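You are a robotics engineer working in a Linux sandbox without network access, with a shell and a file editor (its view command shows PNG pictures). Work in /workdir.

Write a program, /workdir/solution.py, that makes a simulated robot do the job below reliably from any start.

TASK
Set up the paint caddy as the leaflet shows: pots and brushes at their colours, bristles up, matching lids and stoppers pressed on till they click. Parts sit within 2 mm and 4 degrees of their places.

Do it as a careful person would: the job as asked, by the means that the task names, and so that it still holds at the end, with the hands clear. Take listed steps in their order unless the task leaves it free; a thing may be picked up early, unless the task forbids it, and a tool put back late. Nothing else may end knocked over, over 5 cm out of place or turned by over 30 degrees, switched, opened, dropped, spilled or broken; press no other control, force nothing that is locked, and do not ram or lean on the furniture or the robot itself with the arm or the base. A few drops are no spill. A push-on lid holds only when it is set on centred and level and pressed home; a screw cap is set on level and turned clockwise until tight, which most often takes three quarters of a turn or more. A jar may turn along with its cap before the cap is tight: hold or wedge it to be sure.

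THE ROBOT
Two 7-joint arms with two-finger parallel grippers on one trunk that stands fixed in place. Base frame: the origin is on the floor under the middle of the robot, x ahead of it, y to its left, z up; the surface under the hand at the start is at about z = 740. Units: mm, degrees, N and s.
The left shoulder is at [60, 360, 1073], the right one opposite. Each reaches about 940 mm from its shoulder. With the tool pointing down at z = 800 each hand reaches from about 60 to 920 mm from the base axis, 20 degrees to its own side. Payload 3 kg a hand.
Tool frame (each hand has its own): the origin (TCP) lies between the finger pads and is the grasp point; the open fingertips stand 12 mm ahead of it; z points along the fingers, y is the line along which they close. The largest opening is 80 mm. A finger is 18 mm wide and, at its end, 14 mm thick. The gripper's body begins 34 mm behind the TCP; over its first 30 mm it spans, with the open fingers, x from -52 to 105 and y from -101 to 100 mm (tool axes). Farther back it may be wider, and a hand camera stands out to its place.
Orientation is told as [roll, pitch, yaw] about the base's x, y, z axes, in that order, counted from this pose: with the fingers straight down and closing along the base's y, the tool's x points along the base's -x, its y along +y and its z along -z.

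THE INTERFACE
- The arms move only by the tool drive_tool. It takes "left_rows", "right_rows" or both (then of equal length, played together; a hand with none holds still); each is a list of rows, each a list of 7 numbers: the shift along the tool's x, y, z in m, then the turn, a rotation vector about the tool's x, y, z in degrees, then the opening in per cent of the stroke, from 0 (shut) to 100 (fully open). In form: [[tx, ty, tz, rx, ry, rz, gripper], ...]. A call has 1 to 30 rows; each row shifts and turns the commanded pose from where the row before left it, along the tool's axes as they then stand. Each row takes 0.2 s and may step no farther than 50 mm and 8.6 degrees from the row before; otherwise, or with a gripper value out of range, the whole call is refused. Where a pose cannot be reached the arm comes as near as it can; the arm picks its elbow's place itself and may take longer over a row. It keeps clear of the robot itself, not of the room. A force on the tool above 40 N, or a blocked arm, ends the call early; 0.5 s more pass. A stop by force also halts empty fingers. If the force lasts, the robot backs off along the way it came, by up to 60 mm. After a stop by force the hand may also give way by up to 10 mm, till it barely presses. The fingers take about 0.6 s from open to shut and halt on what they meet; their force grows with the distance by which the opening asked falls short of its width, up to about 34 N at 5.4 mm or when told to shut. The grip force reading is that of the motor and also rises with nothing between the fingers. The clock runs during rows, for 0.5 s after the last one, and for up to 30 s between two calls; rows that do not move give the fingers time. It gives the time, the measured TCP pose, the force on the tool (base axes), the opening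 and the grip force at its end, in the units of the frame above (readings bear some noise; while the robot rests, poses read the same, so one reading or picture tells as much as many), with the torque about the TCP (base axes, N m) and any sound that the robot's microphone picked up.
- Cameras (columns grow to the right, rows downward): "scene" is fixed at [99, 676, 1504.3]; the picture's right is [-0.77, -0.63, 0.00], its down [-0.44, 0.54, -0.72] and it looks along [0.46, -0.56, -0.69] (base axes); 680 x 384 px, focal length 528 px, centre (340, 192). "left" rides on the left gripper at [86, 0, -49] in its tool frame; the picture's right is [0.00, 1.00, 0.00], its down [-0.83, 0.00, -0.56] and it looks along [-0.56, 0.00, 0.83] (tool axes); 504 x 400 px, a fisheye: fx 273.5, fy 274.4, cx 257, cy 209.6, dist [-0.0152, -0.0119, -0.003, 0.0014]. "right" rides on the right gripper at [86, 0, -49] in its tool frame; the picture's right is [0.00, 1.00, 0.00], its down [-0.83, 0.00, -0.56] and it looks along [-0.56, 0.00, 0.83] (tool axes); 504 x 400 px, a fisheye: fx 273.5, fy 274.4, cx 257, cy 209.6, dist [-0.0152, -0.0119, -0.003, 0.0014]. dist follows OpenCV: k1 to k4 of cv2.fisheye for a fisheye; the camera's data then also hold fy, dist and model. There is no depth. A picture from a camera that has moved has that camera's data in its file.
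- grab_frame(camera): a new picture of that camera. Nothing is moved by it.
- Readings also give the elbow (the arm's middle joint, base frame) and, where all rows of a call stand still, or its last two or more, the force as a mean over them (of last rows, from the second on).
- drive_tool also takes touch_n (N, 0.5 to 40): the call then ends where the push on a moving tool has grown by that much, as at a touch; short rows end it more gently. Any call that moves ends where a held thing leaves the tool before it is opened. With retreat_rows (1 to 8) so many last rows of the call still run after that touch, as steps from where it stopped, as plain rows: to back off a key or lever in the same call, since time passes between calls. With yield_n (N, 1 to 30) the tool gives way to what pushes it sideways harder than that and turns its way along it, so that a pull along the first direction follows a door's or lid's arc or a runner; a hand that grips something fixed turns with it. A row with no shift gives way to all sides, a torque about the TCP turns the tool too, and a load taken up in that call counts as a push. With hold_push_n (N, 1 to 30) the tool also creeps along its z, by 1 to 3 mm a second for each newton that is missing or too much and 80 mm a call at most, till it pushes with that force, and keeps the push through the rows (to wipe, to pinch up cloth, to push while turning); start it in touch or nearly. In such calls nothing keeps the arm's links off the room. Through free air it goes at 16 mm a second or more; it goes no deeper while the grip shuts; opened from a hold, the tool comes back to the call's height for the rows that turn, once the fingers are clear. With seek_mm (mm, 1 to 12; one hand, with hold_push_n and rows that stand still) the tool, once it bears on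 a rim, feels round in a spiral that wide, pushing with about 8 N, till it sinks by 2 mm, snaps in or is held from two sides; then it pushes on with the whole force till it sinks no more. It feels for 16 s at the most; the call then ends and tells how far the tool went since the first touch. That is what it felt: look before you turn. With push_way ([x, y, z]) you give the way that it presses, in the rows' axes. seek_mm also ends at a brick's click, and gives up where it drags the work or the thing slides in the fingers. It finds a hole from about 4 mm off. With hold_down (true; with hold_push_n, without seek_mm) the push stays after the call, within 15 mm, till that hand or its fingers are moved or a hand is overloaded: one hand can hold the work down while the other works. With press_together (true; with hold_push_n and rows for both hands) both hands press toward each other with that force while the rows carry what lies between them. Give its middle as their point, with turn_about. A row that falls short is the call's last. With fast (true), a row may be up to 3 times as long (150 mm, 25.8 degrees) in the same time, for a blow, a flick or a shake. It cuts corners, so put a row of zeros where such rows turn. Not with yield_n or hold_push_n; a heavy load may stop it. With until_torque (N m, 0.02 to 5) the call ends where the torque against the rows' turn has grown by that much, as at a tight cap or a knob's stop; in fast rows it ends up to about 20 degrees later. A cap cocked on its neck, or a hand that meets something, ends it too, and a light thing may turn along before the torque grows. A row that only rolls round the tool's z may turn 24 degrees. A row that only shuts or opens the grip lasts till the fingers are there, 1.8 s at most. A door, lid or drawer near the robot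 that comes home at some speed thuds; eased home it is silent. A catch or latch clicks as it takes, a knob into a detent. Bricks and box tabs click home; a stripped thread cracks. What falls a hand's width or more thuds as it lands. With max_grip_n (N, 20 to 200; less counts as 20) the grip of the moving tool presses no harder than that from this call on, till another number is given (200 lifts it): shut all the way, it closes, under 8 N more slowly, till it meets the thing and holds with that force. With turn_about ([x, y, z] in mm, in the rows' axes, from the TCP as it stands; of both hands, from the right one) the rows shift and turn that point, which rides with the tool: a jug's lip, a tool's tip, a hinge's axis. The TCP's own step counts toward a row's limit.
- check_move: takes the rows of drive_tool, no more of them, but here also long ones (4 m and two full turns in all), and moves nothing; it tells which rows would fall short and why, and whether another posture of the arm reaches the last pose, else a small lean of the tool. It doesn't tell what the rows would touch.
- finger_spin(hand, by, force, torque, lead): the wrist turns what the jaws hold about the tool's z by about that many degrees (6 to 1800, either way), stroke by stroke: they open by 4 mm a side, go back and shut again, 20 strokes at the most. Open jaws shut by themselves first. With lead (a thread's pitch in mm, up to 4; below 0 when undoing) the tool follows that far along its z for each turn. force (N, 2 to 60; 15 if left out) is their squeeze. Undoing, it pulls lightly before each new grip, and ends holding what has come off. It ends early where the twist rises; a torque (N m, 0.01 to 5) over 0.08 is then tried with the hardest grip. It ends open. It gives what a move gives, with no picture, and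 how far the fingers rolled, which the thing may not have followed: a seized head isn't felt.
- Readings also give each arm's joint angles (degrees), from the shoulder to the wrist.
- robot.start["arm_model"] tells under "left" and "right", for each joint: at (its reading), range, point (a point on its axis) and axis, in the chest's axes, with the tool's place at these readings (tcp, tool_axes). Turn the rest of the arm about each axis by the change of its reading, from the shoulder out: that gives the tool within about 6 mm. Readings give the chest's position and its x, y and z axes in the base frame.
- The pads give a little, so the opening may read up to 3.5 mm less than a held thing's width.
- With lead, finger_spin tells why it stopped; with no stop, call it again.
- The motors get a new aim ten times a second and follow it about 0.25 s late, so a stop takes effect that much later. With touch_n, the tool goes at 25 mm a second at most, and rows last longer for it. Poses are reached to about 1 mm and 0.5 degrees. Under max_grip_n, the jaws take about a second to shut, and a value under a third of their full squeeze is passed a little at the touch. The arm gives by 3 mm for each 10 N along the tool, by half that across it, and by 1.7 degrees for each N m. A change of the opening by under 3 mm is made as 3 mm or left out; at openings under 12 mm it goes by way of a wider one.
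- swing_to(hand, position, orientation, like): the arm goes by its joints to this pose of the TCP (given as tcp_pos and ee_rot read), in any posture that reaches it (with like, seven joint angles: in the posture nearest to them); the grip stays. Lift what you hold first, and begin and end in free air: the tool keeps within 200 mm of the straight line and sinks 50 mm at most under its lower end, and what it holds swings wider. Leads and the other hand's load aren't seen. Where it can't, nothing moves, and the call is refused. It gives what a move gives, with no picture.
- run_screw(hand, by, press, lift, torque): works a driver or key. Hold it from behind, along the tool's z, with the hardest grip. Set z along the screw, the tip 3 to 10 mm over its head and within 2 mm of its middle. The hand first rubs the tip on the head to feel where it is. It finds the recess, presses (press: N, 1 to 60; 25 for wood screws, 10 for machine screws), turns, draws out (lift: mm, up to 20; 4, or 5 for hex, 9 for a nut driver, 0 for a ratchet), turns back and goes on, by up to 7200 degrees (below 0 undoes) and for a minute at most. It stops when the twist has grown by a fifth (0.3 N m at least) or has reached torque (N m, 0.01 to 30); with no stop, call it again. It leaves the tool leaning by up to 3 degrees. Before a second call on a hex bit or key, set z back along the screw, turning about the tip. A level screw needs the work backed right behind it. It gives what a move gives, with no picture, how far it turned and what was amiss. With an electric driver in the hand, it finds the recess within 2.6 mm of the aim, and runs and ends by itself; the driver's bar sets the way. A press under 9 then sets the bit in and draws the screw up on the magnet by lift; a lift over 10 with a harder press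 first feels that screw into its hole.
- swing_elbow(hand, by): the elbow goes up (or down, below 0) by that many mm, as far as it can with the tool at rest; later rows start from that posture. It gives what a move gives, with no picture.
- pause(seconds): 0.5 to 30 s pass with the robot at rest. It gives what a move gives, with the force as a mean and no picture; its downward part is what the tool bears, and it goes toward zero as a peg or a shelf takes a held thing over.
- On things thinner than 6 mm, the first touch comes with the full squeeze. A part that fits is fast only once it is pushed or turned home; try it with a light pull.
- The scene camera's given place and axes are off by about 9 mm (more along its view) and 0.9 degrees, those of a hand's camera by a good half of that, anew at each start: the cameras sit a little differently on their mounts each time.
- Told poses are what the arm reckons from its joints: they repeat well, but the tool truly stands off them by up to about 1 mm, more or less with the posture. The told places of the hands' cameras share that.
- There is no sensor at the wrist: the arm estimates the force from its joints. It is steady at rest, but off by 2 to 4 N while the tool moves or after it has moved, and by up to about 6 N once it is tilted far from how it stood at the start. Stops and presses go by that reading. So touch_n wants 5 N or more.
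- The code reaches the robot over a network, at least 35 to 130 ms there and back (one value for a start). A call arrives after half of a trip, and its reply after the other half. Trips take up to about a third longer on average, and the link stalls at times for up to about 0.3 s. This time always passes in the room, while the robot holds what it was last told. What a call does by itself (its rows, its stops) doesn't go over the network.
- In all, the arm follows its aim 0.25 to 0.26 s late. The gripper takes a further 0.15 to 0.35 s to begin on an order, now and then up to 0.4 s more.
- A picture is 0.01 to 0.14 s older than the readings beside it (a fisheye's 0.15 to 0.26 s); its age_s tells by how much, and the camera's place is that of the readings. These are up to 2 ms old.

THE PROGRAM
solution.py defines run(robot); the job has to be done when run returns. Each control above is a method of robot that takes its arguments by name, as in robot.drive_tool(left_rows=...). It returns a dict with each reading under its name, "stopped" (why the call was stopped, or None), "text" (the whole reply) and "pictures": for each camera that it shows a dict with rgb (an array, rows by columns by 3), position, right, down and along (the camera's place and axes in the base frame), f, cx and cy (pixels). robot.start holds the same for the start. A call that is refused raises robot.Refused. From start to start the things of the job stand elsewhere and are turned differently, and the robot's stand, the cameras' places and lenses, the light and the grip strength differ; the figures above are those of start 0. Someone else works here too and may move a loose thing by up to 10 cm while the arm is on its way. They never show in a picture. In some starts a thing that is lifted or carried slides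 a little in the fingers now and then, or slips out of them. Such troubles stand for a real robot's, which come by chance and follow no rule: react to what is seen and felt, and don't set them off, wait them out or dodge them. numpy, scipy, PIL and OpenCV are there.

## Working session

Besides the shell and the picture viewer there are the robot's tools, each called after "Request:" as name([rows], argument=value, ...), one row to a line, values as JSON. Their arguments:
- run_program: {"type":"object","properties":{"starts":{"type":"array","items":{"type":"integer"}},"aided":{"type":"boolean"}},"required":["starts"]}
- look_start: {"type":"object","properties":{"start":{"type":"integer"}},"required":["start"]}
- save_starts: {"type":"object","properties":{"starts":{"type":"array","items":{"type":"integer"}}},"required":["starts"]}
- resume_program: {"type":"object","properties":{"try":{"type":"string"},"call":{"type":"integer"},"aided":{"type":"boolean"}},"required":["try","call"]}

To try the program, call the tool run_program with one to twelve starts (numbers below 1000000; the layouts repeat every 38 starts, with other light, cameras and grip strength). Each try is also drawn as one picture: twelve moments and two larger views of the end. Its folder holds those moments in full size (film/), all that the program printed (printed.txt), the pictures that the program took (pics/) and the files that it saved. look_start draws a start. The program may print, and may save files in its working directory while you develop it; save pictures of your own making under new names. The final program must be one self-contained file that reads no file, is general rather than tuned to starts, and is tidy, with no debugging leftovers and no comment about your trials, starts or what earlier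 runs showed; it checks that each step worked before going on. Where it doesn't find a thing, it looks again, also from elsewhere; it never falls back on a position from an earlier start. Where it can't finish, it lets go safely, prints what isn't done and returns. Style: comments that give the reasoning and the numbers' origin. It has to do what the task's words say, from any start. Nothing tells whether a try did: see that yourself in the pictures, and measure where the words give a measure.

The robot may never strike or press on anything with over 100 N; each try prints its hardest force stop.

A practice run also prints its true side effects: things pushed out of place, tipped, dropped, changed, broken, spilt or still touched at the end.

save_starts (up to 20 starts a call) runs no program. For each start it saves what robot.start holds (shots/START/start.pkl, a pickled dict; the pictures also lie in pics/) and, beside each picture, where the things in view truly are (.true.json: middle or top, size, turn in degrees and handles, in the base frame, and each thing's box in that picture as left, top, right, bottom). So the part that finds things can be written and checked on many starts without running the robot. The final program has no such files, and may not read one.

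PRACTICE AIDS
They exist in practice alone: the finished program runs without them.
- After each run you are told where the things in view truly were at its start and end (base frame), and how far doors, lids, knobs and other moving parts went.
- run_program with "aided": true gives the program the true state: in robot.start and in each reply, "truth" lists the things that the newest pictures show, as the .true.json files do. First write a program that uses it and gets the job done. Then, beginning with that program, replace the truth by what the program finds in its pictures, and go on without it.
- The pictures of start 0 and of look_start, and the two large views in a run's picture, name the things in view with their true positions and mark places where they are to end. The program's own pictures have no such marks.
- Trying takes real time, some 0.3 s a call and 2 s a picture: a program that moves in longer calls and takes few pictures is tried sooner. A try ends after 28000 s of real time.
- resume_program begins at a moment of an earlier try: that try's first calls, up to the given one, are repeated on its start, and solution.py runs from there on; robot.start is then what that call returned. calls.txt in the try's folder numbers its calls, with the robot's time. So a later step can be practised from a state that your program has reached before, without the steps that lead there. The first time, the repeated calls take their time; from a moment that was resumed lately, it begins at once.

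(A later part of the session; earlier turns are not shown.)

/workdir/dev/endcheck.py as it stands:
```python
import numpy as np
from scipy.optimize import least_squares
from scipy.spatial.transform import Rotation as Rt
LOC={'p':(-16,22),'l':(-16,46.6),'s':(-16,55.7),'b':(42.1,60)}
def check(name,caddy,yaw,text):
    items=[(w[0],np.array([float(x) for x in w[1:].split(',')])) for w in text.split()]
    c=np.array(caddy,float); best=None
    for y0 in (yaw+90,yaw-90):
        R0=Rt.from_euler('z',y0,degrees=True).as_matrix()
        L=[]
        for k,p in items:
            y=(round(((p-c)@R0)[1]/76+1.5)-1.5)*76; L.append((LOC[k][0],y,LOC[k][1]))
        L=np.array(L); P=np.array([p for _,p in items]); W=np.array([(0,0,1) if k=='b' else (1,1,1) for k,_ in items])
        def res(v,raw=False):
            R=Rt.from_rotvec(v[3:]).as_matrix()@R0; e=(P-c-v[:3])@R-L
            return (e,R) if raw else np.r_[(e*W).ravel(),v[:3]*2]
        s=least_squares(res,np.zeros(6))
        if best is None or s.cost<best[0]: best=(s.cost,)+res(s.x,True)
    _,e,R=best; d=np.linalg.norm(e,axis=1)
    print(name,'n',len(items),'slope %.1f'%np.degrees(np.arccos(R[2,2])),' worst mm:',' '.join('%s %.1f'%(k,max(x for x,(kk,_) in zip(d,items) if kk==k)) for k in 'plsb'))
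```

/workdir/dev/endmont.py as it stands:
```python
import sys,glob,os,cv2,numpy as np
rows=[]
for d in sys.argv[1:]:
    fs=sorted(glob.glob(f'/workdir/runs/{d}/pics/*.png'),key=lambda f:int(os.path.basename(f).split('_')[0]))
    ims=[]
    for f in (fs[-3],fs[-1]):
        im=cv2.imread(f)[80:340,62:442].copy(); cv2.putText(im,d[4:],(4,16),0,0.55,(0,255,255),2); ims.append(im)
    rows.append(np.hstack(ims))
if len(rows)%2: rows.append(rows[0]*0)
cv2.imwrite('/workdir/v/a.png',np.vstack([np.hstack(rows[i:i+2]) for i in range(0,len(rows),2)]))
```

Request:
run_program(starts=[7000,7001,7002,7003,7004,7005,7006,7007,7008,7009,7010,7011])

```text
start 7000: the program ran to its end; ended at 1021 s after 631 calls; force stops 0; side effects: none; picture: runs/030_start7000/film.png
truly, at the start (base frame, mm): paint caddy middle [580.0, 155.0, 761.0], turned -90.0 degrees; non-spill pot middle [636.0, 358.0, 775.0], turned -161.0 degrees; chubby brush middle [739.0, 178.0, 764.0], turned -90.0 degrees; non-spill pot middle [548.0, 392.0, 775.0], turned 1.0 degrees; chubby brush middle [739.0, 86.0, 764.0], turned -90.0 degrees; non-spill pot middle [678.0, 461.0, 775.0], turned -154.0 degrees; chubby brush middle [739.0, 132.0, 764.0], turned -90.0 degrees; non-spill pot middle [513.0, 506.0, 775.0], turned -21.0 degrees; chubby brush middle [739.0, 224.0, 764.0], turned -90.0 degrees; funnel lid middle [565.0, -157.0, 753.0], turned 0.0 degrees; pot stopper middle [832.0, -57.0, 751.0], turned 86.0 degrees; funnel lid middle [657.0, -218.0, 752.0], turned 171.0 degrees; pot stopper middle [743.0, -13.0, 758.0], turned 90.0 degrees; funnel lid middle [565.0, -67.0, 753.0], turned 0.0 degrees; pot stopper middle [791.0, 284.0, 758.0], turned 95.0 degrees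; funnel lid middle [671.0, -65.0, 753.0], turned -46.0 degrees
truly, at the end (base frame, mm): paint caddy middle [581.0, 156.0, 761.0], turned -90.0 degrees; non-spill pot middle [564.0, 270.0, 783.0], turned 120.0 degrees; chubby brush middle [623.0, 270.0, 821.0], turned 43.0 degrees; non-spill pot middle [565.0, 194.0, 783.0], turned 28.0 degrees; chubby brush middle [623.0, 193.0, 821.0], turned 44.0 degrees; non-spill pot middle [565.0, 118.0, 783.0], turned -108.0 degrees; chubby brush middle [623.0, 118.0, 821.0], turned -31.0 degrees; non-spill pot middle [564.0, 42.0, 783.0], turned 79.0 degrees; chubby brush middle [623.0, 42.0, 821.0], turned 147.0 degrees; funnel lid middle [564.0, 270.0, 808.0], turned 31.0 degrees; pot stopper middle [564.0, 270.0, 817.0], turned 4.0 degrees; funnel lid middle [565.0, 194.0, 808.0], turned -141.0 degrees; pot stopper middle [565.0, 194.0, 817.0], turned 0.0 degrees; funnel lid middle [565.0, 118.0, 808.0], turned -87.0 degrees; pot stopper middle [565.0, 118.0, 817.0], turned -95.0 degrees; funnel lid middle [564.0, 42.0, 808.0], turned -3.0 degrees
red stopper: there is less room round it than it seemed
red stopper: the jaws did not meet it
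The caddy is set up.

start 7001: the program ran to its end; ended at 1015 s after 646 calls; force stops 0; side effects: none; picture: runs/030_start7001/film.png
truly, at the start (base frame, mm): paint caddy middle [535.0, 185.0, 760.0], turned -167.0 degrees; non-spill pot middle [701.0, 369.0, 775.0], turned -156.0 degrees; chubby brush middle [787.0, 181.0, 764.0], turned -90.0 degrees; non-spill pot middle [567.0, 399.0, 775.0], turned 10.0 degrees; chubby brush middle [787.0, 89.0, 764.0], turned -90.0 degrees; non-spill pot middle [685.0, 489.0, 775.0], turned -54.0 degrees; chubby brush middle [787.0, 135.0, 764.0], turned -90.0 degrees; non-spill pot middle [594.0, 487.0, 775.0], turned -77.0 degrees; chubby brush middle [787.0, 227.0, 764.0], turned -90.0 degrees; funnel lid middle [556.0, -144.0, 753.0], turned 75.0 degrees; pot stopper middle [805.0, -24.0, 758.0], turned -91.0 degrees; funnel lid middle [688.0, -168.0, 753.0], turned 3.0 degrees; pot stopper middle [747.0, 21.0, 758.0], turned 127.0 degrees; funnel lid middle [462.0, 13.0, 747.0], turned -10.0 degrees; pot stopper middle [821.0, 282.0, 758.0], turned 4.0 degrees; funnel lid middle [704.0, -64.0, 753.0], turned 0.0 degrees
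truly, at the end (base frame, mm): paint caddy middle [535.0, 186.0, 760.0], turned -167.0 degrees; non-spill pot middle [642.0, 227.0, 786.0], turned 107.0 degrees; chubby brush middle [654.0, 171.0, 825.0], turned 134.0 degrees; non-spill pot middle [567.0, 210.0, 783.0], turned 41.0 degrees; chubby brush middle [579.0, 154.0, 822.0], turned 0.0 degrees; non-spill pot middle [494.0, 192.0, 781.0], turned 145.0 degrees; chubby brush middle [506.0, 136.0, 820.0], turned -2.0 degrees; non-spill pot middle [420.0, 175.0, 779.0], turned 72.0 degrees; chubby brush middle [432.0, 119.0, 817.0], turned 92.0 degrees; funnel lid middle [641.0, 227.0, 810.0], turned 78.0 degrees; pot stopper middle [641.0, 227.0, 819.0], turned -45.0 degrees; funnel lid middle [567.0, 210.0, 808.0], turned 62.0 degrees; pot stopper middle [566.0, 210.0, 817.0], turned -172.0 degrees; funnel lid middle [493.0, 192.0, 806.0], turned -100.0 degrees; pot stopper middle [493.0, 192.0, 815.0], turned 149.0 degrees; funnel lid middle [419.0, 175.0, 803.0], turned 114.0 degrees
blue lid: the fingers met something on their way
blue lid: it is not where it was
The caddy is set up.

start 7002: the program ran to its end; ended at 1075 s after 693 calls; force stops 0; side effects: none; picture: runs/030_start7002/film.png
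truly, at the start (base frame, mm): paint caddy middle [630.0, 5.0, 761.0], turned -90.0 degrees; non-spill pot middle [705.0, 227.0, 775.0], turned -90.0 degrees; chubby brush middle [789.0, 28.0, 764.0], turned -90.0 degrees; non-spill pot middle [565.0, 233.0, 775.0], turned -1.0 degrees; chubby brush middle [789.0, -64.0, 764.0], turned -90.0 degrees; non-spill pot middle [712.0, 344.0, 775.0], turned 44.0 degrees; chubby brush middle [789.0, -18.0, 764.0], turned -90.0 degrees; non-spill pot middle [574.0, 310.0, 775.0], turned -141.0 degrees; chubby brush middle [789.0, 74.0, 764.0], turned -90.0 degrees; funnel lid middle [591.0, -355.0, 753.0], turned 50.0 degrees; pot stopper middle [851.0, -191.0, 758.0], turned -51.0 degrees; funnel lid middle [685.0, -350.0, 753.0], turned -73.0 degrees; pot stopper middle [755.0, -139.0, 758.0], turned 159.0 degrees; funnel lid middle [573.0, -209.0, 753.0], turned -121.0 degrees; pot stopper middle [811.0, 204.0, 758.0], turned -32.0 degrees; funnel lid middle [705.0, -217.0, 753.0], turned 0.0 degrees
truly, at the end (base frame, mm): paint caddy middle [631.0, 5.0, 761.0], turned -90.0 degrees; non-spill pot middle [615.0, 119.0, 783.0], turned -76.0 degrees; chubby brush middle [674.0, 120.0, 821.0], turned 30.0 degrees; non-spill pot middle [616.0, 44.0, 783.0], turned -163.0 degrees; chubby brush middle [673.0, 44.0, 821.0], turned -73.0 degrees; non-spill pot middle [615.0, -33.0, 783.0], turned -25.0 degrees; chubby brush middle [673.0, -33.0, 822.0], turned 47.0 degrees; non-spill pot middle [615.0, -109.0, 783.0], turned -139.0 degrees; chubby brush middle [673.0, -108.0, 821.0], turned 121.0 degrees; funnel lid middle [615.0, 119.0, 808.0], turned 165.0 degrees; pot stopper middle [615.0, 119.0, 817.0], turned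 73.0 degrees; funnel lid middle [616.0, 44.0, 808.0], turned -32.0 degrees; pot stopper middle [616.0, 44.0, 817.0], turned 155.0 degrees; funnel lid middle [615.0, -33.0, 808.0], turned 152.0 degrees; pot stopper middle [615.0, -33.0, 817.0], turned 35.0 degrees; funnel lid middle [615.0, -109.0, 808.0], turned -133.0 degrees
red pot: the left arm was stopped: stopped in row 4 (left hand): the held thing left the tool; the commanded pose is now the measured one
red pot: it has slipped out of the fingers
red pot: the left arm was stopped: stopped in row 5 (left hand): the held thing left the tool; the commanded pose is now the measured one
red pot: it has slipped out of the fingers
blue stopper: there is less room round it than it seemed
The caddy is set up.

start 7003: the program ran to its end; ended at 1020 s after 643 calls; force stops 0; side effects: none; picture: runs/030_start7003/film.png
truly, at the start (base frame, mm): paint caddy middle [643.0, 5.0, 761.0], turned -91.0 degrees; non-spill pot middle [721.0, 226.0, 775.0], turned -91.0 degrees; chubby brush middle [803.0, 26.0, 764.0], turned -91.0 degrees; non-spill pot middle [513.0, 233.0, 769.0], turned -55.0 degrees; chubby brush middle [802.0, -66.0, 764.0], turned -91.0 degrees; non-spill pot middle [707.0, 312.0, 775.0], turned -97.0 degrees; chubby brush middle [802.0, -20.0, 764.0], turned -91.0 degrees; non-spill pot middle [631.0, 349.0, 775.0], turned -66.0 degrees; chubby brush middle [803.0, 72.0, 764.0], turned -91.0 degrees; funnel lid middle [617.0, -369.0, 752.0], turned -18.0 degrees; pot stopper middle [819.0, -171.0, 758.0], turned -90.0 degrees; funnel lid middle [725.0, -343.0, 753.0], turned -4.0 degrees; pot stopper middle [765.0, -149.0, 758.0], turned 67.0 degrees; funnel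 lid middle [577.0, -198.0, 753.0], turned 0.0 degrees; pot stopper middle [810.0, 148.0, 758.0], turned -1.0 degrees; funnel lid middle [716.0, -218.0, 753.0], turned -1.0 degrees
truly, at the end (base frame, mm): paint caddy middle [644.0, 5.0, 761.0], turned -91.0 degrees; non-spill pot middle [629.0, 119.0, 783.0], turned 53.0 degrees; chubby brush middle [688.0, 118.0, 821.0], turned 133.0 degrees; non-spill pot middle [629.0, 43.0, 783.0], turned -178.0 degrees; chubby brush middle [687.0, 43.0, 821.0], turned 36.0 degrees; non-spill pot middle [628.0, -33.0, 783.0], turned -137.0 degrees; chubby brush middle [686.0, -34.0, 821.0], turned 36.0 degrees; non-spill pot middle [627.0, -109.0, 783.0], turned -35.0 degrees; chubby brush middle [685.0, -109.0, 821.0], turned -160.0 degrees; funnel lid middle [629.0, 119.0, 808.0], turned 109.0 degrees; pot stopper middle [629.0, 119.0, 817.0], turned -64.0 degrees; funnel lid middle [629.0, 43.0, 808.0], turned 154.0 degrees; pot stopper middle [629.0, 43.0, 817.0], turned 171.0 degrees; funnel lid middle [628.0, -33.0, 808.0], turned 26.0 degrees; pot stopper middle [628.0, -33.0, 817.0], turned -135.0 degrees; funnel lid middle [627.0, -109.0, 808.0], turned -19.0 degrees
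blue pot: it is not where it was
yellow stopper: the right arm was stopped: stopped in row 5 (right hand): the held thing left the tool; the commanded pose is now the measured one
yellow stopper: it has slipped out of the fingers
red brush: the right arm was stopped: stopped in row 5 (right hand): the held thing left the tool; the commanded pose is now the measured one
red brush: it has slipped out of the fingers
The caddy is set up.

start 7004: the program ran to its end; ended at 937 s after 590 calls; force stops 0; side effects: none; picture: runs/030_start7004/film.png
truly, at the start (base frame, mm): paint caddy middle [580.0, 105.0, 761.0], turned -90.0 degrees; non-spill pot middle [655.0, 327.0, 775.0], turned -90.0 degrees; chubby brush middle [739.0, 128.0, 764.0], turned -90.0 degrees; non-spill pot middle [586.0, 331.0, 775.0], turned -91.0 degrees; chubby brush middle [739.0, 36.0, 764.0], turned -90.0 degrees; non-spill pot middle [671.0, 430.0, 775.0], turned 124.0 degrees; chubby brush middle [739.0, 82.0, 764.0], turned -90.0 degrees; non-spill pot middle [576.0, 454.0, 775.0], turned 178.0 degrees; chubby brush middle [739.0, 174.0, 764.0], turned -90.0 degrees; funnel lid middle [534.0, -258.0, 752.0], turned 176.0 degrees; pot stopper middle [745.0, -105.0, 758.0], turned 0.0 degrees; funnel lid middle [675.0, -204.0, 753.0], turned 142.0 degrees; pot stopper middle [710.0, -52.0, 758.0], turned 144.0 degrees; funnel lid middle [521.0, -125.0, 753.0], turned -144.0 degrees; pot stopper middle [795.0, 228.0, 758.0], turned 97.0 degrees; funnel lid middle [655.0, -117.0, 753.0], turned 0.0 degrees
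truly, at the end (base frame, mm): paint caddy middle [581.0, 105.0, 761.0], turned -90.0 degrees; non-spill pot middle [564.0, 219.0, 783.0], turned 82.0 degrees; chubby brush middle [623.0, 219.0, 821.0], turned 31.0 degrees; non-spill pot middle [564.0, 144.0, 783.0], turned 1.0 degrees; chubby brush middle [623.0, 144.0, 821.0], turned -152.0 degrees; non-spill pot middle [564.0, 67.0, 783.0], turned 10.0 degrees; chubby brush middle [623.0, 68.0, 821.0], turned -150.0 degrees; non-spill pot middle [564.0, -9.0, 783.0], turned 54.0 degrees; chubby brush middle [623.0, -8.0, 821.0], turned -2.0 degrees; funnel lid middle [564.0, 219.0, 808.0], turned -140.0 degrees; pot stopper middle [564.0, 219.0, 817.0], turned -108.0 degrees; funnel lid middle [564.0, 144.0, 808.0], turned -58.0 degrees; pot stopper middle [564.0, 144.0, 817.0], turned 100.0 degrees; funnel lid middle [564.0, 67.0, 808.0], turned -113.0 degrees; pot stopper middle [564.0, 67.0, 817.0], turned 73.0 degrees; funnel lid middle [564.0, -9.0, 808.0], turned 59.0 degrees
The caddy is set up.

start 7005: the program ran to its end; ended at 928 s after 599 calls; force stops 0; side effects: none; picture: runs/030_start7005/film.png
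truly, at the start (base frame, mm): paint caddy middle [574.0, 114.0, 761.0], turned -64.0 degrees; non-spill pot middle [705.0, 327.0, 775.0], turned -90.0 degrees; chubby brush middle [789.0, 128.0, 764.0], turned -90.0 degrees; non-spill pot middle [624.0, 349.0, 775.0], turned 56.0 degrees; chubby brush middle [789.0, 36.0, 764.0], turned -90.0 degrees; non-spill pot middle [766.0, 448.0, 775.0], turned -162.0 degrees; chubby brush middle [789.0, 82.0, 764.0], turned -90.0 degrees; non-spill pot middle [583.0, 454.0, 775.0], turned 109.0 degrees; chubby brush middle [789.0, 174.0, 764.0], turned -90.0 degrees; funnel lid middle [583.0, -244.0, 753.0], turned -44.0 degrees; pot stopper middle [838.0, -107.0, 758.0], turned 56.0 degrees; funnel lid middle [734.0, -246.0, 753.0], turned 86.0 degrees; pot stopper middle [795.0, -40.0, 758.0], turned 0.0 degrees; funnel lid middle [596.0, -126.0, 753.0], turned -130.0 degrees; pot stopper middle [835.0, 258.0, 758.0], turned 151.0 degrees; funnel lid middle [705.0, -117.0, 753.0], turned 0.0 degrees
truly, at the end (base frame, mm): paint caddy middle [575.0, 114.0, 761.0], turned -64.0 degrees; non-spill pot middle [510.0, 209.0, 783.0], turned -112.0 degrees; chubby brush middle [563.0, 235.0, 821.0], turned 41.0 degrees; non-spill pot middle [544.0, 141.0, 783.0], turned 74.0 degrees; chubby brush middle [596.0, 167.0, 821.0], turned 147.0 degrees; non-spill pot middle [578.0, 73.0, 783.0], turned 63.0 degrees; chubby brush middle [629.0, 99.0, 821.0], turned 145.0 degrees; non-spill pot middle [611.0, 5.0, 783.0], turned -108.0 degrees; chubby brush middle [663.0, 30.0, 821.0], turned -50.0 degrees; funnel lid middle [510.0, 209.0, 808.0], turned 96.0 degrees; pot stopper middle [510.0, 209.0, 817.0], turned 28.0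 degrees; funnel lid middle [544.0, 141.0, 808.0], turned 112.0 degrees; pot stopper middle [544.0, 141.0, 817.0], turned -62.0 degrees; funnel lid middle [578.0, 73.0, 808.0], turned -126.0 degrees; pot stopper middle [578.0, 73.0, 817.0], turned 111.0 degrees; funnel lid middle [611.0, 5.0, 808.0], turned -52.0 degrees
The caddy is set up.

start 7006: the program ran to its end; ended at 929 s after 597 calls; force stops 0; side effects: none; picture: runs/030_start7006/film.png
truly, at the start (base frame, mm): paint caddy middle [633.0, 106.0, 761.0], turned -89.0 degrees; non-spill pot middle [704.0, 329.0, 775.0], turned -89.0 degrees; chubby brush middle [792.0, 132.0, 764.0], turned -89.0 degrees; non-spill pot middle [617.0, 342.0, 775.0], turned -103.0 degrees; chubby brush middle [794.0, 40.0, 764.0], turned -89.0 degrees; non-spill pot middle [702.0, 419.0, 775.0], turned -89.0 degrees; chubby brush middle [793.0, 86.0, 764.0], turned -89.0 degrees; non-spill pot middle [592.0, 450.0, 775.0], turned -46.0 degrees; chubby brush middle [791.0, 178.0, 764.0], turned -89.0 degrees; funnel lid middle [575.0, -197.0, 753.0], turned 170.0 degrees; pot stopper middle [856.0, -65.0, 758.0], turned 120.0 degrees; funnel lid middle [680.0, -246.0, 753.0], turned 9.0 degrees; pot stopper middle [729.0, -19.0, 758.0], turned 74.0 degrees; funnel lid middle [562.0, -100.0, 753.0], turned -106.0 degrees; pot stopper middle [750.0, 267.0, 758.0], turned 117.0 degrees; funnel lid middle [712.0, -115.0, 753.0], turned 1.0 degrees
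truly, at the end (base frame, mm): paint caddy middle [634.0, 106.0, 761.0], turned -89.0 degrees; non-spill pot middle [616.0, 219.0, 783.0], turned -50.0 degrees; chubby brush middle [674.0, 221.0, 821.0], turned -132.0 degrees; non-spill pot middle [617.0, 144.0, 783.0], turned 20.0 degrees; chubby brush middle [676.0, 144.0, 821.0], turned 152.0 degrees; non-spill pot middle [618.0, 68.0, 783.0], turned -79.0 degrees; chubby brush middle [676.0, 68.0, 821.0], turned 139.0 degrees; non-spill pot middle [619.0, -8.0, 783.0], turned 125.0 degrees; chubby brush middle [678.0, -7.0, 821.0], turned 137.0 degrees; funnel lid middle [616.0, 219.0, 808.0], turned -37.0 degrees; pot stopper middle [616.0, 219.0, 817.0], turned 93.0 degrees; funnel lid middle [617.0, 144.0, 808.0], turned -145.0 degrees; pot stopper middle [617.0, 144.0, 817.0], turned -173.0 degrees; funnel lid middle [618.0, 68.0, 808.0], turned -164.0 degrees; pot stopper middle [618.0, 68.0, 817.0], turned -140.0 degrees; funnel lid middle [619.0, -8.0, 808.0], turned 14.0 degrees
The caddy is set up.

start 7007: the program ran to its end; ended at 982 s after 637 calls; force stops 0; side effects: none; picture: runs/030_start7007/film.png
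truly, at the start (base frame, mm): paint caddy middle [473.0, 245.0, 760.0], turned -14.0 degrees; non-spill pot middle [655.0, 427.0, 775.0], turned -90.0 degrees; chubby brush middle [739.0, 228.0, 764.0], turned -90.0 degrees; non-spill pot middle [433.0, 416.0, 769.0], turned -10.0 degrees; chubby brush middle [739.0, 136.0, 764.0], turned -90.0 degrees; non-spill pot middle [703.0, 519.0, 775.0], turned -173.0 degrees; chubby brush middle [739.0, 182.0, 764.0], turned -90.0 degrees; non-spill pot middle [606.0, 521.0, 775.0], turned 95.0 degrees; chubby brush middle [739.0, 274.0, 764.0], turned -90.0 degrees; funnel lid middle [536.0, -116.0, 753.0], turned -162.0 degrees; pot stopper middle [745.0, -5.0, 758.0], turned 0.0 degrees; funnel lid middle [699.0, -93.0, 753.0], turned 63.0 degrees; pot stopper middle [720.0, 40.0, 758.0], turned -101.0 degrees; funnel lid middle [495.0, -34.0, 751.0], turned 1.0 degrees; pot stopper middle [745.0, 350.0, 758.0], turned 0.0 degrees; funnel lid middle [644.0, 6.0, 753.0], turned -86.0 degrees
truly, at the end (base frame, mm): paint caddy middle [473.0, 246.0, 760.0], turned -14.0 degrees; non-spill pot middle [358.0, 257.0, 779.0], turned 174.0 degrees; chubby brush middle [370.0, 314.0, 817.0], turned -178.0 degrees; non-spill pot middle [432.0, 239.0, 781.0], turned -28.0 degrees; chubby brush middle [444.0, 296.0, 820.0], turned -164.0 degrees; non-spill pot middle [506.0, 221.0, 783.0], turned -106.0 degrees; chubby brush middle [518.0, 277.0, 822.0], turned 17.0 degrees; non-spill pot middle [580.0, 203.0, 785.0], turned -37.0 degrees; chubby brush middle [592.0, 259.0, 824.0], turned -145.0 degrees; funnel lid middle [357.0, 257.0, 803.0], turned 68.0 degrees; pot stopper middle [357.0, 257.0, 812.0], turned 86.0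 degrees; funnel lid middle [431.0, 239.0, 805.0], turned 108.0 degrees; pot stopper middle [431.0, 239.0, 814.0], turned -74.0 degrees; funnel lid middle [505.0, 221.0, 808.0], turned 17.0 degrees; pot stopper middle [505.0, 221.0, 817.0], turned 173.0 degrees; funnel lid middle [579.0, 203.0, 810.0], turned 121.0 degrees
The caddy is set up.

start 7008: the program ran to its end; ended at 1053 s after 663 calls; force stops 0; side effects: none; picture: runs/030_start7008/film.png
truly, at the start (base frame, mm): paint caddy middle [470.0, 154.0, 760.0], turned 1.0 degrees; non-spill pot middle [655.0, 377.0, 775.0], turned -90.0 degrees; chubby brush middle [739.0, 178.0, 764.0], turned -90.0 degrees; non-spill pot middle [530.0, 342.0, 775.0], turned 88.0 degrees; chubby brush middle [739.0, 86.0, 764.0], turned -90.0 degrees; non-spill pot middle [693.0, 479.0, 775.0], turned 5.0 degrees; chubby brush middle [739.0, 132.0, 764.0], turned -90.0 degrees; non-spill pot middle [529.0, 473.0, 775.0], turned -178.0 degrees; chubby brush middle [739.0, 224.0, 764.0], turned -90.0 degrees; funnel lid middle [564.0, -180.0, 753.0], turned -105.0 degrees; pot stopper middle [765.0, -58.0, 758.0], turned 112.0 degrees; funnel lid middle [704.0, -136.0, 753.0], turned 133.0 degrees; pot stopper middle [745.0, 10.0, 758.0], turned 0.0 degrees; funnel lid middle [542.0, -93.0, 753.0], turned 80.0 degrees; pot stopper middle [749.0, 320.0, 758.0], turned -105.0 degrees; funnel lid middle [671.0, -50.0, 753.0], turned 82.0 degrees
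truly, at the end (base frame, mm): paint caddy middle [470.0, 154.0, 760.0], turned 1.0 degrees; non-spill pot middle [356.0, 137.0, 778.0], turned -150.0 degrees; chubby brush middle [353.0, 195.0, 817.0], turned -2.0 degrees; non-spill pot middle [432.0, 138.0, 781.0], turned 72.0 degrees; chubby brush middle [430.0, 196.0, 819.0], turned 0.0 degrees; non-spill pot middle [508.0, 139.0, 783.0], turned -79.0 degrees; chubby brush middle [505.0, 197.0, 821.0], turned 82.0 degrees; non-spill pot middle [583.0, 140.0, 785.0], turned -178.0 degrees; chubby brush middle [582.0, 198.0, 824.0], turned -2.0 degrees; funnel lid middle [355.0, 137.0, 803.0], turned -36.0 degrees; pot stopper middle [355.0, 137.0, 812.0], turned -100.0 degrees; funnel lid middle [431.0, 138.0, 805.0], turned 26.0 degrees; pot stopper middle [431.0, 138.0, 814.0], turned 55.0 degrees; funnel lid middle [507.0, 139.0, 808.0], turned 100.0 degrees; pot stopper middle [507.0, 139.0, 817.0], turned -92.0 degrees; funnel lid middle [583.0, 140.0, 810.0], turned 29.0 degrees
green pot: the jaws did not meet it
green pot: it is not where it was
The caddy is set up.

start 7009: the program ran to its end; ended at 1143 s after 720 calls; force stops 0; side effects: none; picture: runs/030_start7009/film.png
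truly, at the start (base frame, mm): paint caddy middle [581.0, 186.0, 760.0], turned -170.0 degrees; non-spill pot middle [741.0, 337.0, 775.0], turned 129.0 degrees; chubby brush middle [838.0, 189.0, 764.0], turned -89.0 degrees; non-spill pot middle [617.0, 384.0, 775.0], turned -99.0 degrees; chubby brush middle [839.0, 97.0, 764.0], turned -89.0 degrees; non-spill pot middle [791.0, 500.0, 775.0], turned -63.0 degrees; chubby brush middle [838.0, 143.0, 764.0], turned -89.0 degrees; non-spill pot middle [703.0, 505.0, 775.0], turned -4.0 degrees; chubby brush middle [837.0, 235.0, 764.0], turned -89.0 degrees; funnel lid middle [654.0, -157.0, 753.0], turned -165.0 degrees; pot stopper middle [847.0, -44.0, 758.0], turned 1.0 degrees; funnel lid middle [810.0, -143.0, 753.0], turned 38.0 degrees; pot stopper middle [846.0, 21.0, 758.0], turned 1.0 degrees; funnel lid middle [637.0, -12.0, 753.0], turned -142.0 degrees; pot stopper middle [841.0, 311.0, 758.0], turned 1.0 degrees; funnel lid middle [753.0, 5.0, 753.0], turned 104.0 degrees
truly, at the end (base frame, mm): paint caddy middle [580.0, 188.0, 760.0], turned -171.0 degrees; non-spill pot middle [689.0, 222.0, 786.0], turned 5.0 degrees; chubby brush middle [697.0, 165.0, 824.0], turned 134.0 degrees; non-spill pot middle [614.0, 210.0, 783.0], turned 146.0 degrees; chubby brush middle [622.0, 153.0, 822.0], turned 8.0 degrees; non-spill pot middle [540.0, 198.0, 781.0], turned -162.0 degrees; chubby brush middle [547.0, 141.0, 820.0], turned 0.0 degrees; non-spill pot middle [464.0, 185.0, 778.0], turned -150.0 degrees; chubby brush middle [472.0, 128.0, 817.0], turned 85.0 degrees; funnel lid middle [688.0, 222.0, 810.0], turned 86.0 degrees; pot stopper middle [688.0, 222.0, 819.0], turned 27.0 degrees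; funnel lid middle [613.0, 210.0, 808.0], turned 49.0 degrees; pot stopper middle [613.0, 210.0, 817.0], turned -153.0 degrees; funnel lid middle [539.0, 198.0, 806.0], turned 148.0 degrees; pot stopper middle [539.0, 198.0, 815.0], turned -101.0 degrees; funnel lid middle [464.0, 185.0, 803.0], turned 87.0 degrees
red pot: the left arm was stopped: stopped in row 4 (left hand): the held thing left the tool; the commanded pose is now the measured one
red pot: it has slipped out of the fingers
The caddy is set up.

start 7010: the program ran to its end; ended at 1027 s after 632 calls; force stops 0; side effects: none; picture: runs/030_start7010/film.png
truly, at the start (base frame, mm): paint caddy middle [542.0, 130.0, 760.0], turned -168.0 degrees; non-spill pot middle [711.0, 321.0, 775.0], turned -90.0 degrees; chubby brush middle [794.0, 121.0, 764.0], turned -90.0 degrees; non-spill pot middle [550.0, 317.0, 773.0], turned 118.0 degrees; chubby brush middle [794.0, 29.0, 764.0], turned -90.0 degrees; non-spill pot middle [744.0, 412.0, 775.0], turned 55.0 degrees; chubby brush middle [794.0, 75.0, 764.0], turned -90.0 degrees; non-spill pot middle [582.0, 428.0, 775.0], turned 3.0 degrees; chubby brush middle [795.0, 167.0, 764.0], turned -90.0 degrees; funnel lid middle [569.0, -269.0, 751.0], turned 46.0 degrees; pot stopper middle [801.0, -99.0, 758.0], turned 10.0 degrees; funnel lid middle [711.0, -258.0, 753.0], turned -177.0 degrees; pot stopper middle [794.0, -26.0, 758.0], turned -94.0 degrees; funnel lid middle [491.0, -38.0, 747.0], turned 144.0 degrees; pot stopper middle [830.0, 219.0, 758.0], turned -35.0 degrees; funnel lid middle [698.0, -80.0, 753.0], turned 131.0 degrees
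truly, at the end (base frame, mm): paint caddy middle [543.0, 131.0, 760.0], turned -168.0 degrees; non-spill pot middle [650.0, 169.0, 786.0], turned -116.0 degrees; chubby brush middle [660.0, 113.0, 825.0], turned 0.0 degrees; non-spill pot middle [576.0, 155.0, 783.0], turned 118.0 degrees; chubby brush middle [586.0, 98.0, 822.0], turned -1.0 degrees; non-spill pot middle [502.0, 139.0, 781.0], turned -22.0 degrees; chubby brush middle [512.0, 82.0, 820.0], turned -1.0 degrees; non-spill pot middle [427.0, 124.0, 779.0], turned 20.0 degrees; chubby brush middle [437.0, 67.0, 817.0], turned -92.0 degrees; funnel lid middle [649.0, 169.0, 810.0], turned -142.0 degrees; pot stopper middle [649.0, 169.0, 819.0], turned -158.0 degrees; funnel lid middle [575.0, 155.0, 808.0], turned -120.0 degrees; pot stopper middle [574.0, 155.0, 817.0], turned 14.0 degrees; funnel lid middle [501.0, 139.0, 806.0], turned -124.0 degrees; pot stopper middle [501.0, 139.0, 815.0], turned 123.0 degrees; funnel lid middle [426.0, 124.0, 803.0], turned -40.0 degrees
The caddy is set up.

start 7011: the program ran to its end; ended at 980 s after 658 calls; force stops 0; side effects: none; picture: runs/030_start7011/film.png
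truly, at the start (base frame, mm): paint caddy middle [630.0, 155.0, 761.0], turned -90.0 degrees; non-spill pot middle [689.0, 359.0, 775.0], turned 11.0 degrees; chubby brush middle [789.0, 178.0, 764.0], turned -90.0 degrees; non-spill pot middle [615.0, 377.0, 775.0], turned -90.0 degrees; chubby brush middle [789.0, 86.0, 764.0], turned -90.0 degrees; non-spill pot middle [712.0, 503.0, 775.0], turned 67.0 degrees; chubby brush middle [789.0, 132.0, 764.0], turned -90.0 degrees; non-spill pot middle [595.0, 446.0, 775.0], turned 176.0 degrees; chubby brush middle [789.0, 224.0, 764.0], turned -90.0 degrees; funnel lid middle [572.0, -207.0, 751.0], turned -84.0 degrees; pot stopper middle [854.0, -52.0, 758.0], turned -99.0 degrees; funnel lid middle [739.0, -169.0, 753.0], turned 26.0 degrees; pot stopper middle [763.0, 18.0, 758.0], turned -117.0 degrees; funnel lid middle [586.0, -75.0, 753.0], turned -37.0 degrees; pot stopper middle [882.0, 269.0, 753.0], turned 101.0 degrees; funnel lid middle [705.0, -67.0, 753.0], turned 0.0 degrees
truly, at the end (base frame, mm): paint caddy middle [631.0, 155.0, 761.0], turned -90.0 degrees; non-spill pot middle [616.0, 270.0, 783.0], turned -73.0 degrees; chubby brush middle [673.0, 270.0, 821.0], turned -133.0 degrees; non-spill pot middle [616.0, 193.0, 783.0], turned 42.0 degrees; chubby brush middle [673.0, 194.0, 821.0], turned -133.0 degrees; non-spill pot middle [615.0, 117.0, 783.0], turned 41.0 degrees; chubby brush middle [673.0, 117.0, 821.0], turned -148.0 degrees; non-spill pot middle [615.0, 41.0, 783.0], turned 160.0 degrees; chubby brush middle [673.0, 42.0, 821.0], turned 136.0 degrees; funnel lid middle [616.0, 270.0, 808.0], turned -20.0 degrees; pot stopper middle [616.0, 270.0, 817.0], turned -78.0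 degrees; funnel lid middle [616.0, 193.0, 808.0], turned 117.0 degrees; pot stopper middle [616.0, 193.0, 817.0], turned -116.0 degrees; funnel lid middle [615.0, 117.0, 808.0], turned -17.0 degrees; pot stopper middle [615.0, 117.0, 817.0], turned 80.0 degrees; funnel lid middle [615.0, 41.0, 808.0], turned -36.0 degrees
yellow pot: the jaws did not meet it
yellow pot: it is not where it was
The caddy is set up.
```

```bash
cd /workdir/dev; cat > c30.py <<'E'
from endcheck import check
check('7000',(581,156,761),-90,"p564,270,783 b623,270,821 p565,194,783 b623,193,821 p565,118,783 b623,118,821 p564,42,783 b623,42,821 l564,270,808 s564,270,817 l565,194,808 s565,194,817 l565,118,808 s565,118,817 l564,42,808")
check('7001',(535,186,760),-167,"p642,227,786 b654,171,825 p567,210,783 b579,154,822 p494,192,781 b506,136,820 p420,175,779 b432,119,817 l641,227,810 s641,227,819 l567,210,808 s566,210,817 l493,192,806 s493,192,815 l419,175,803")
check('7002',(631,5,761),-90,"p615,119,783 b674,120,821 p616,44,783 b673,44,821 p615,-33,783 b673,-33,822 p615,-109,783 b673,-108,821 l615,119,808 s615,119,817 l616,44,808 s616,44,817 l615,-33,808 s615,-33,817 l615,-109,808")
check('7003',(644,5,761),-91,"p629,119,783 b688,118,821 p629,43,783 b687,43,821 p628,-33,783 b686,-34,821 p627,-109,783 b685,-109,821 l629,119,808 s629,119,817 l629,43,808 s629,43,817 l628,-33,808 s628,-33,817 l627,-109,808")
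check('7004',(581,105,761),-90,"p564,219,783 b623,219,821 p564,144,783 b623,144,821 p564,67,783 b623,68,821 p564,-9,783 b623,-8,821 l564,219,808 s564,219,817 l564,144,808 s564,144,817 l564,67,808 s564,67,817 l564,-9,808")
check('7005',(575,114,761),-64,"p510,209,783 b563,235,821 p544,141,783 b596,167,821 p578,73,783 b629,99,821 p611,5,783 b663,30,821 l510,209,808 s510,209,817 l544,141,808 s544,141,817 l578,73,808 s578,73,817 l611,5,808")
check('7006',(634,106,761),-89,"p616,219,783 b674,221,821 p617,144,783 b676,144,821 p618,68,783 b676,68,821 p619,-8,783 b678,-7,821 l616,219,808 s616,219,817 l617,144,808 s617,144,817 l618,68,808 s618,68,817 l619,-8,808")
check('7007',(473,246,760),-14,"p358,257,779 b370,314,817 p432,239,781 b444,296,820 p506,221,783 b518,277,822 p580,203,785 b592,259,824 l357,257,803 s357,257,812 l431,239,805 s431,239,814 l505,221,808 s505,221,817 l579,203,810")
check('7008',(470,154,760),1,"p356,137,778 b353,195,817 p432,138,781 b430,196,819 p508,139,783 b505,197,821 p583,140,785 b582,198,824 l355,137,803 s355,137,812 l431,138,805 s431,138,814 l507,139,808 s507,139,817 l583,140,810")
check('7009',(580,188,760),-171,"p689,222,786 b697,165,824 p614,210,783 b622,153,822 p540,198,781 b547,141,820 p464,185,778 b472,128,817 l688,222,810 s688,222,819 l613,210,808 s613,210,817 l539,198,806 s539,198,815 l464,185,803")
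check('7010',(543,131,760),-168,"p650,169,786 b660,113,825 p576,155,783 b586,98,822 p502,139,781 b512,82,820 p427,124,779 b437,67,817 l649,169,810 s649,169,819 l575,155,808 s574,155,817 l501,139,806 s501,139,815 l426,124,803")
check('7011',(631,155,761),-90,"p616,270,783 b673,270,821 p616,193,783 b673,194,821 p615,117,783 b673,117,821 p615,41,783 b673,42,821 l616,270,808 s616,270,817 l616,193,808 s616,193,817 l615,117,808 s615,117,817 l615,41,808")
E
python c30.py; python endmont.py 030_start700{0,1,2,3,4,5}; cp ../v/a.png ../v/e1.png; python endmont.py 030_start70{06,07,08,09,10,11}; cp ../v/a.png ../v/e2.png
```

```text
7000 n 15 slope 0.0  worst mm: p 0.8 l 0.8 s 0.6 b 1.1
7001 n 15 slope 1.8  worst mm: p 0.8 l 0.6 s 0.7 b 1.1
7002 n 15 slope 0.1  worst mm: p 1.1 l 1.1 s 1.1 b 1.0
7003 n 15 slope 0.3  worst mm: p 0.5 l 0.4 s 0.4 b 0.8
7004 n 15 slope 0.3  worst mm: p 0.9 l 0.9 s 0.8 b 1.2
7005 n 15 slope 0.2  worst mm: p 0.5 l 0.6 s 0.3 b 0.9
7006 n 15 slope 0.1  worst mm: p 0.8 l 0.8 s 0.7 b 1.0
7007 n 15 slope 1.9  worst mm: p 0.6 l 0.4 s 0.5 b 1.0
7008 n 15 slope 1.8  worst mm: p 0.8 l 0.4 s 0.6 b 1.0
7009 n 15 slope 1.8  worst mm: p 0.8 l 0.8 s 0.9 b 0.9
7010 n 15 slope 2.0  worst mm: p 0.8 l 0.9 s 1.0 b 0.9
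7011 n 15 slope 0.3  worst mm: p 0.8 l 0.8 s 0.8 b 1.7
```

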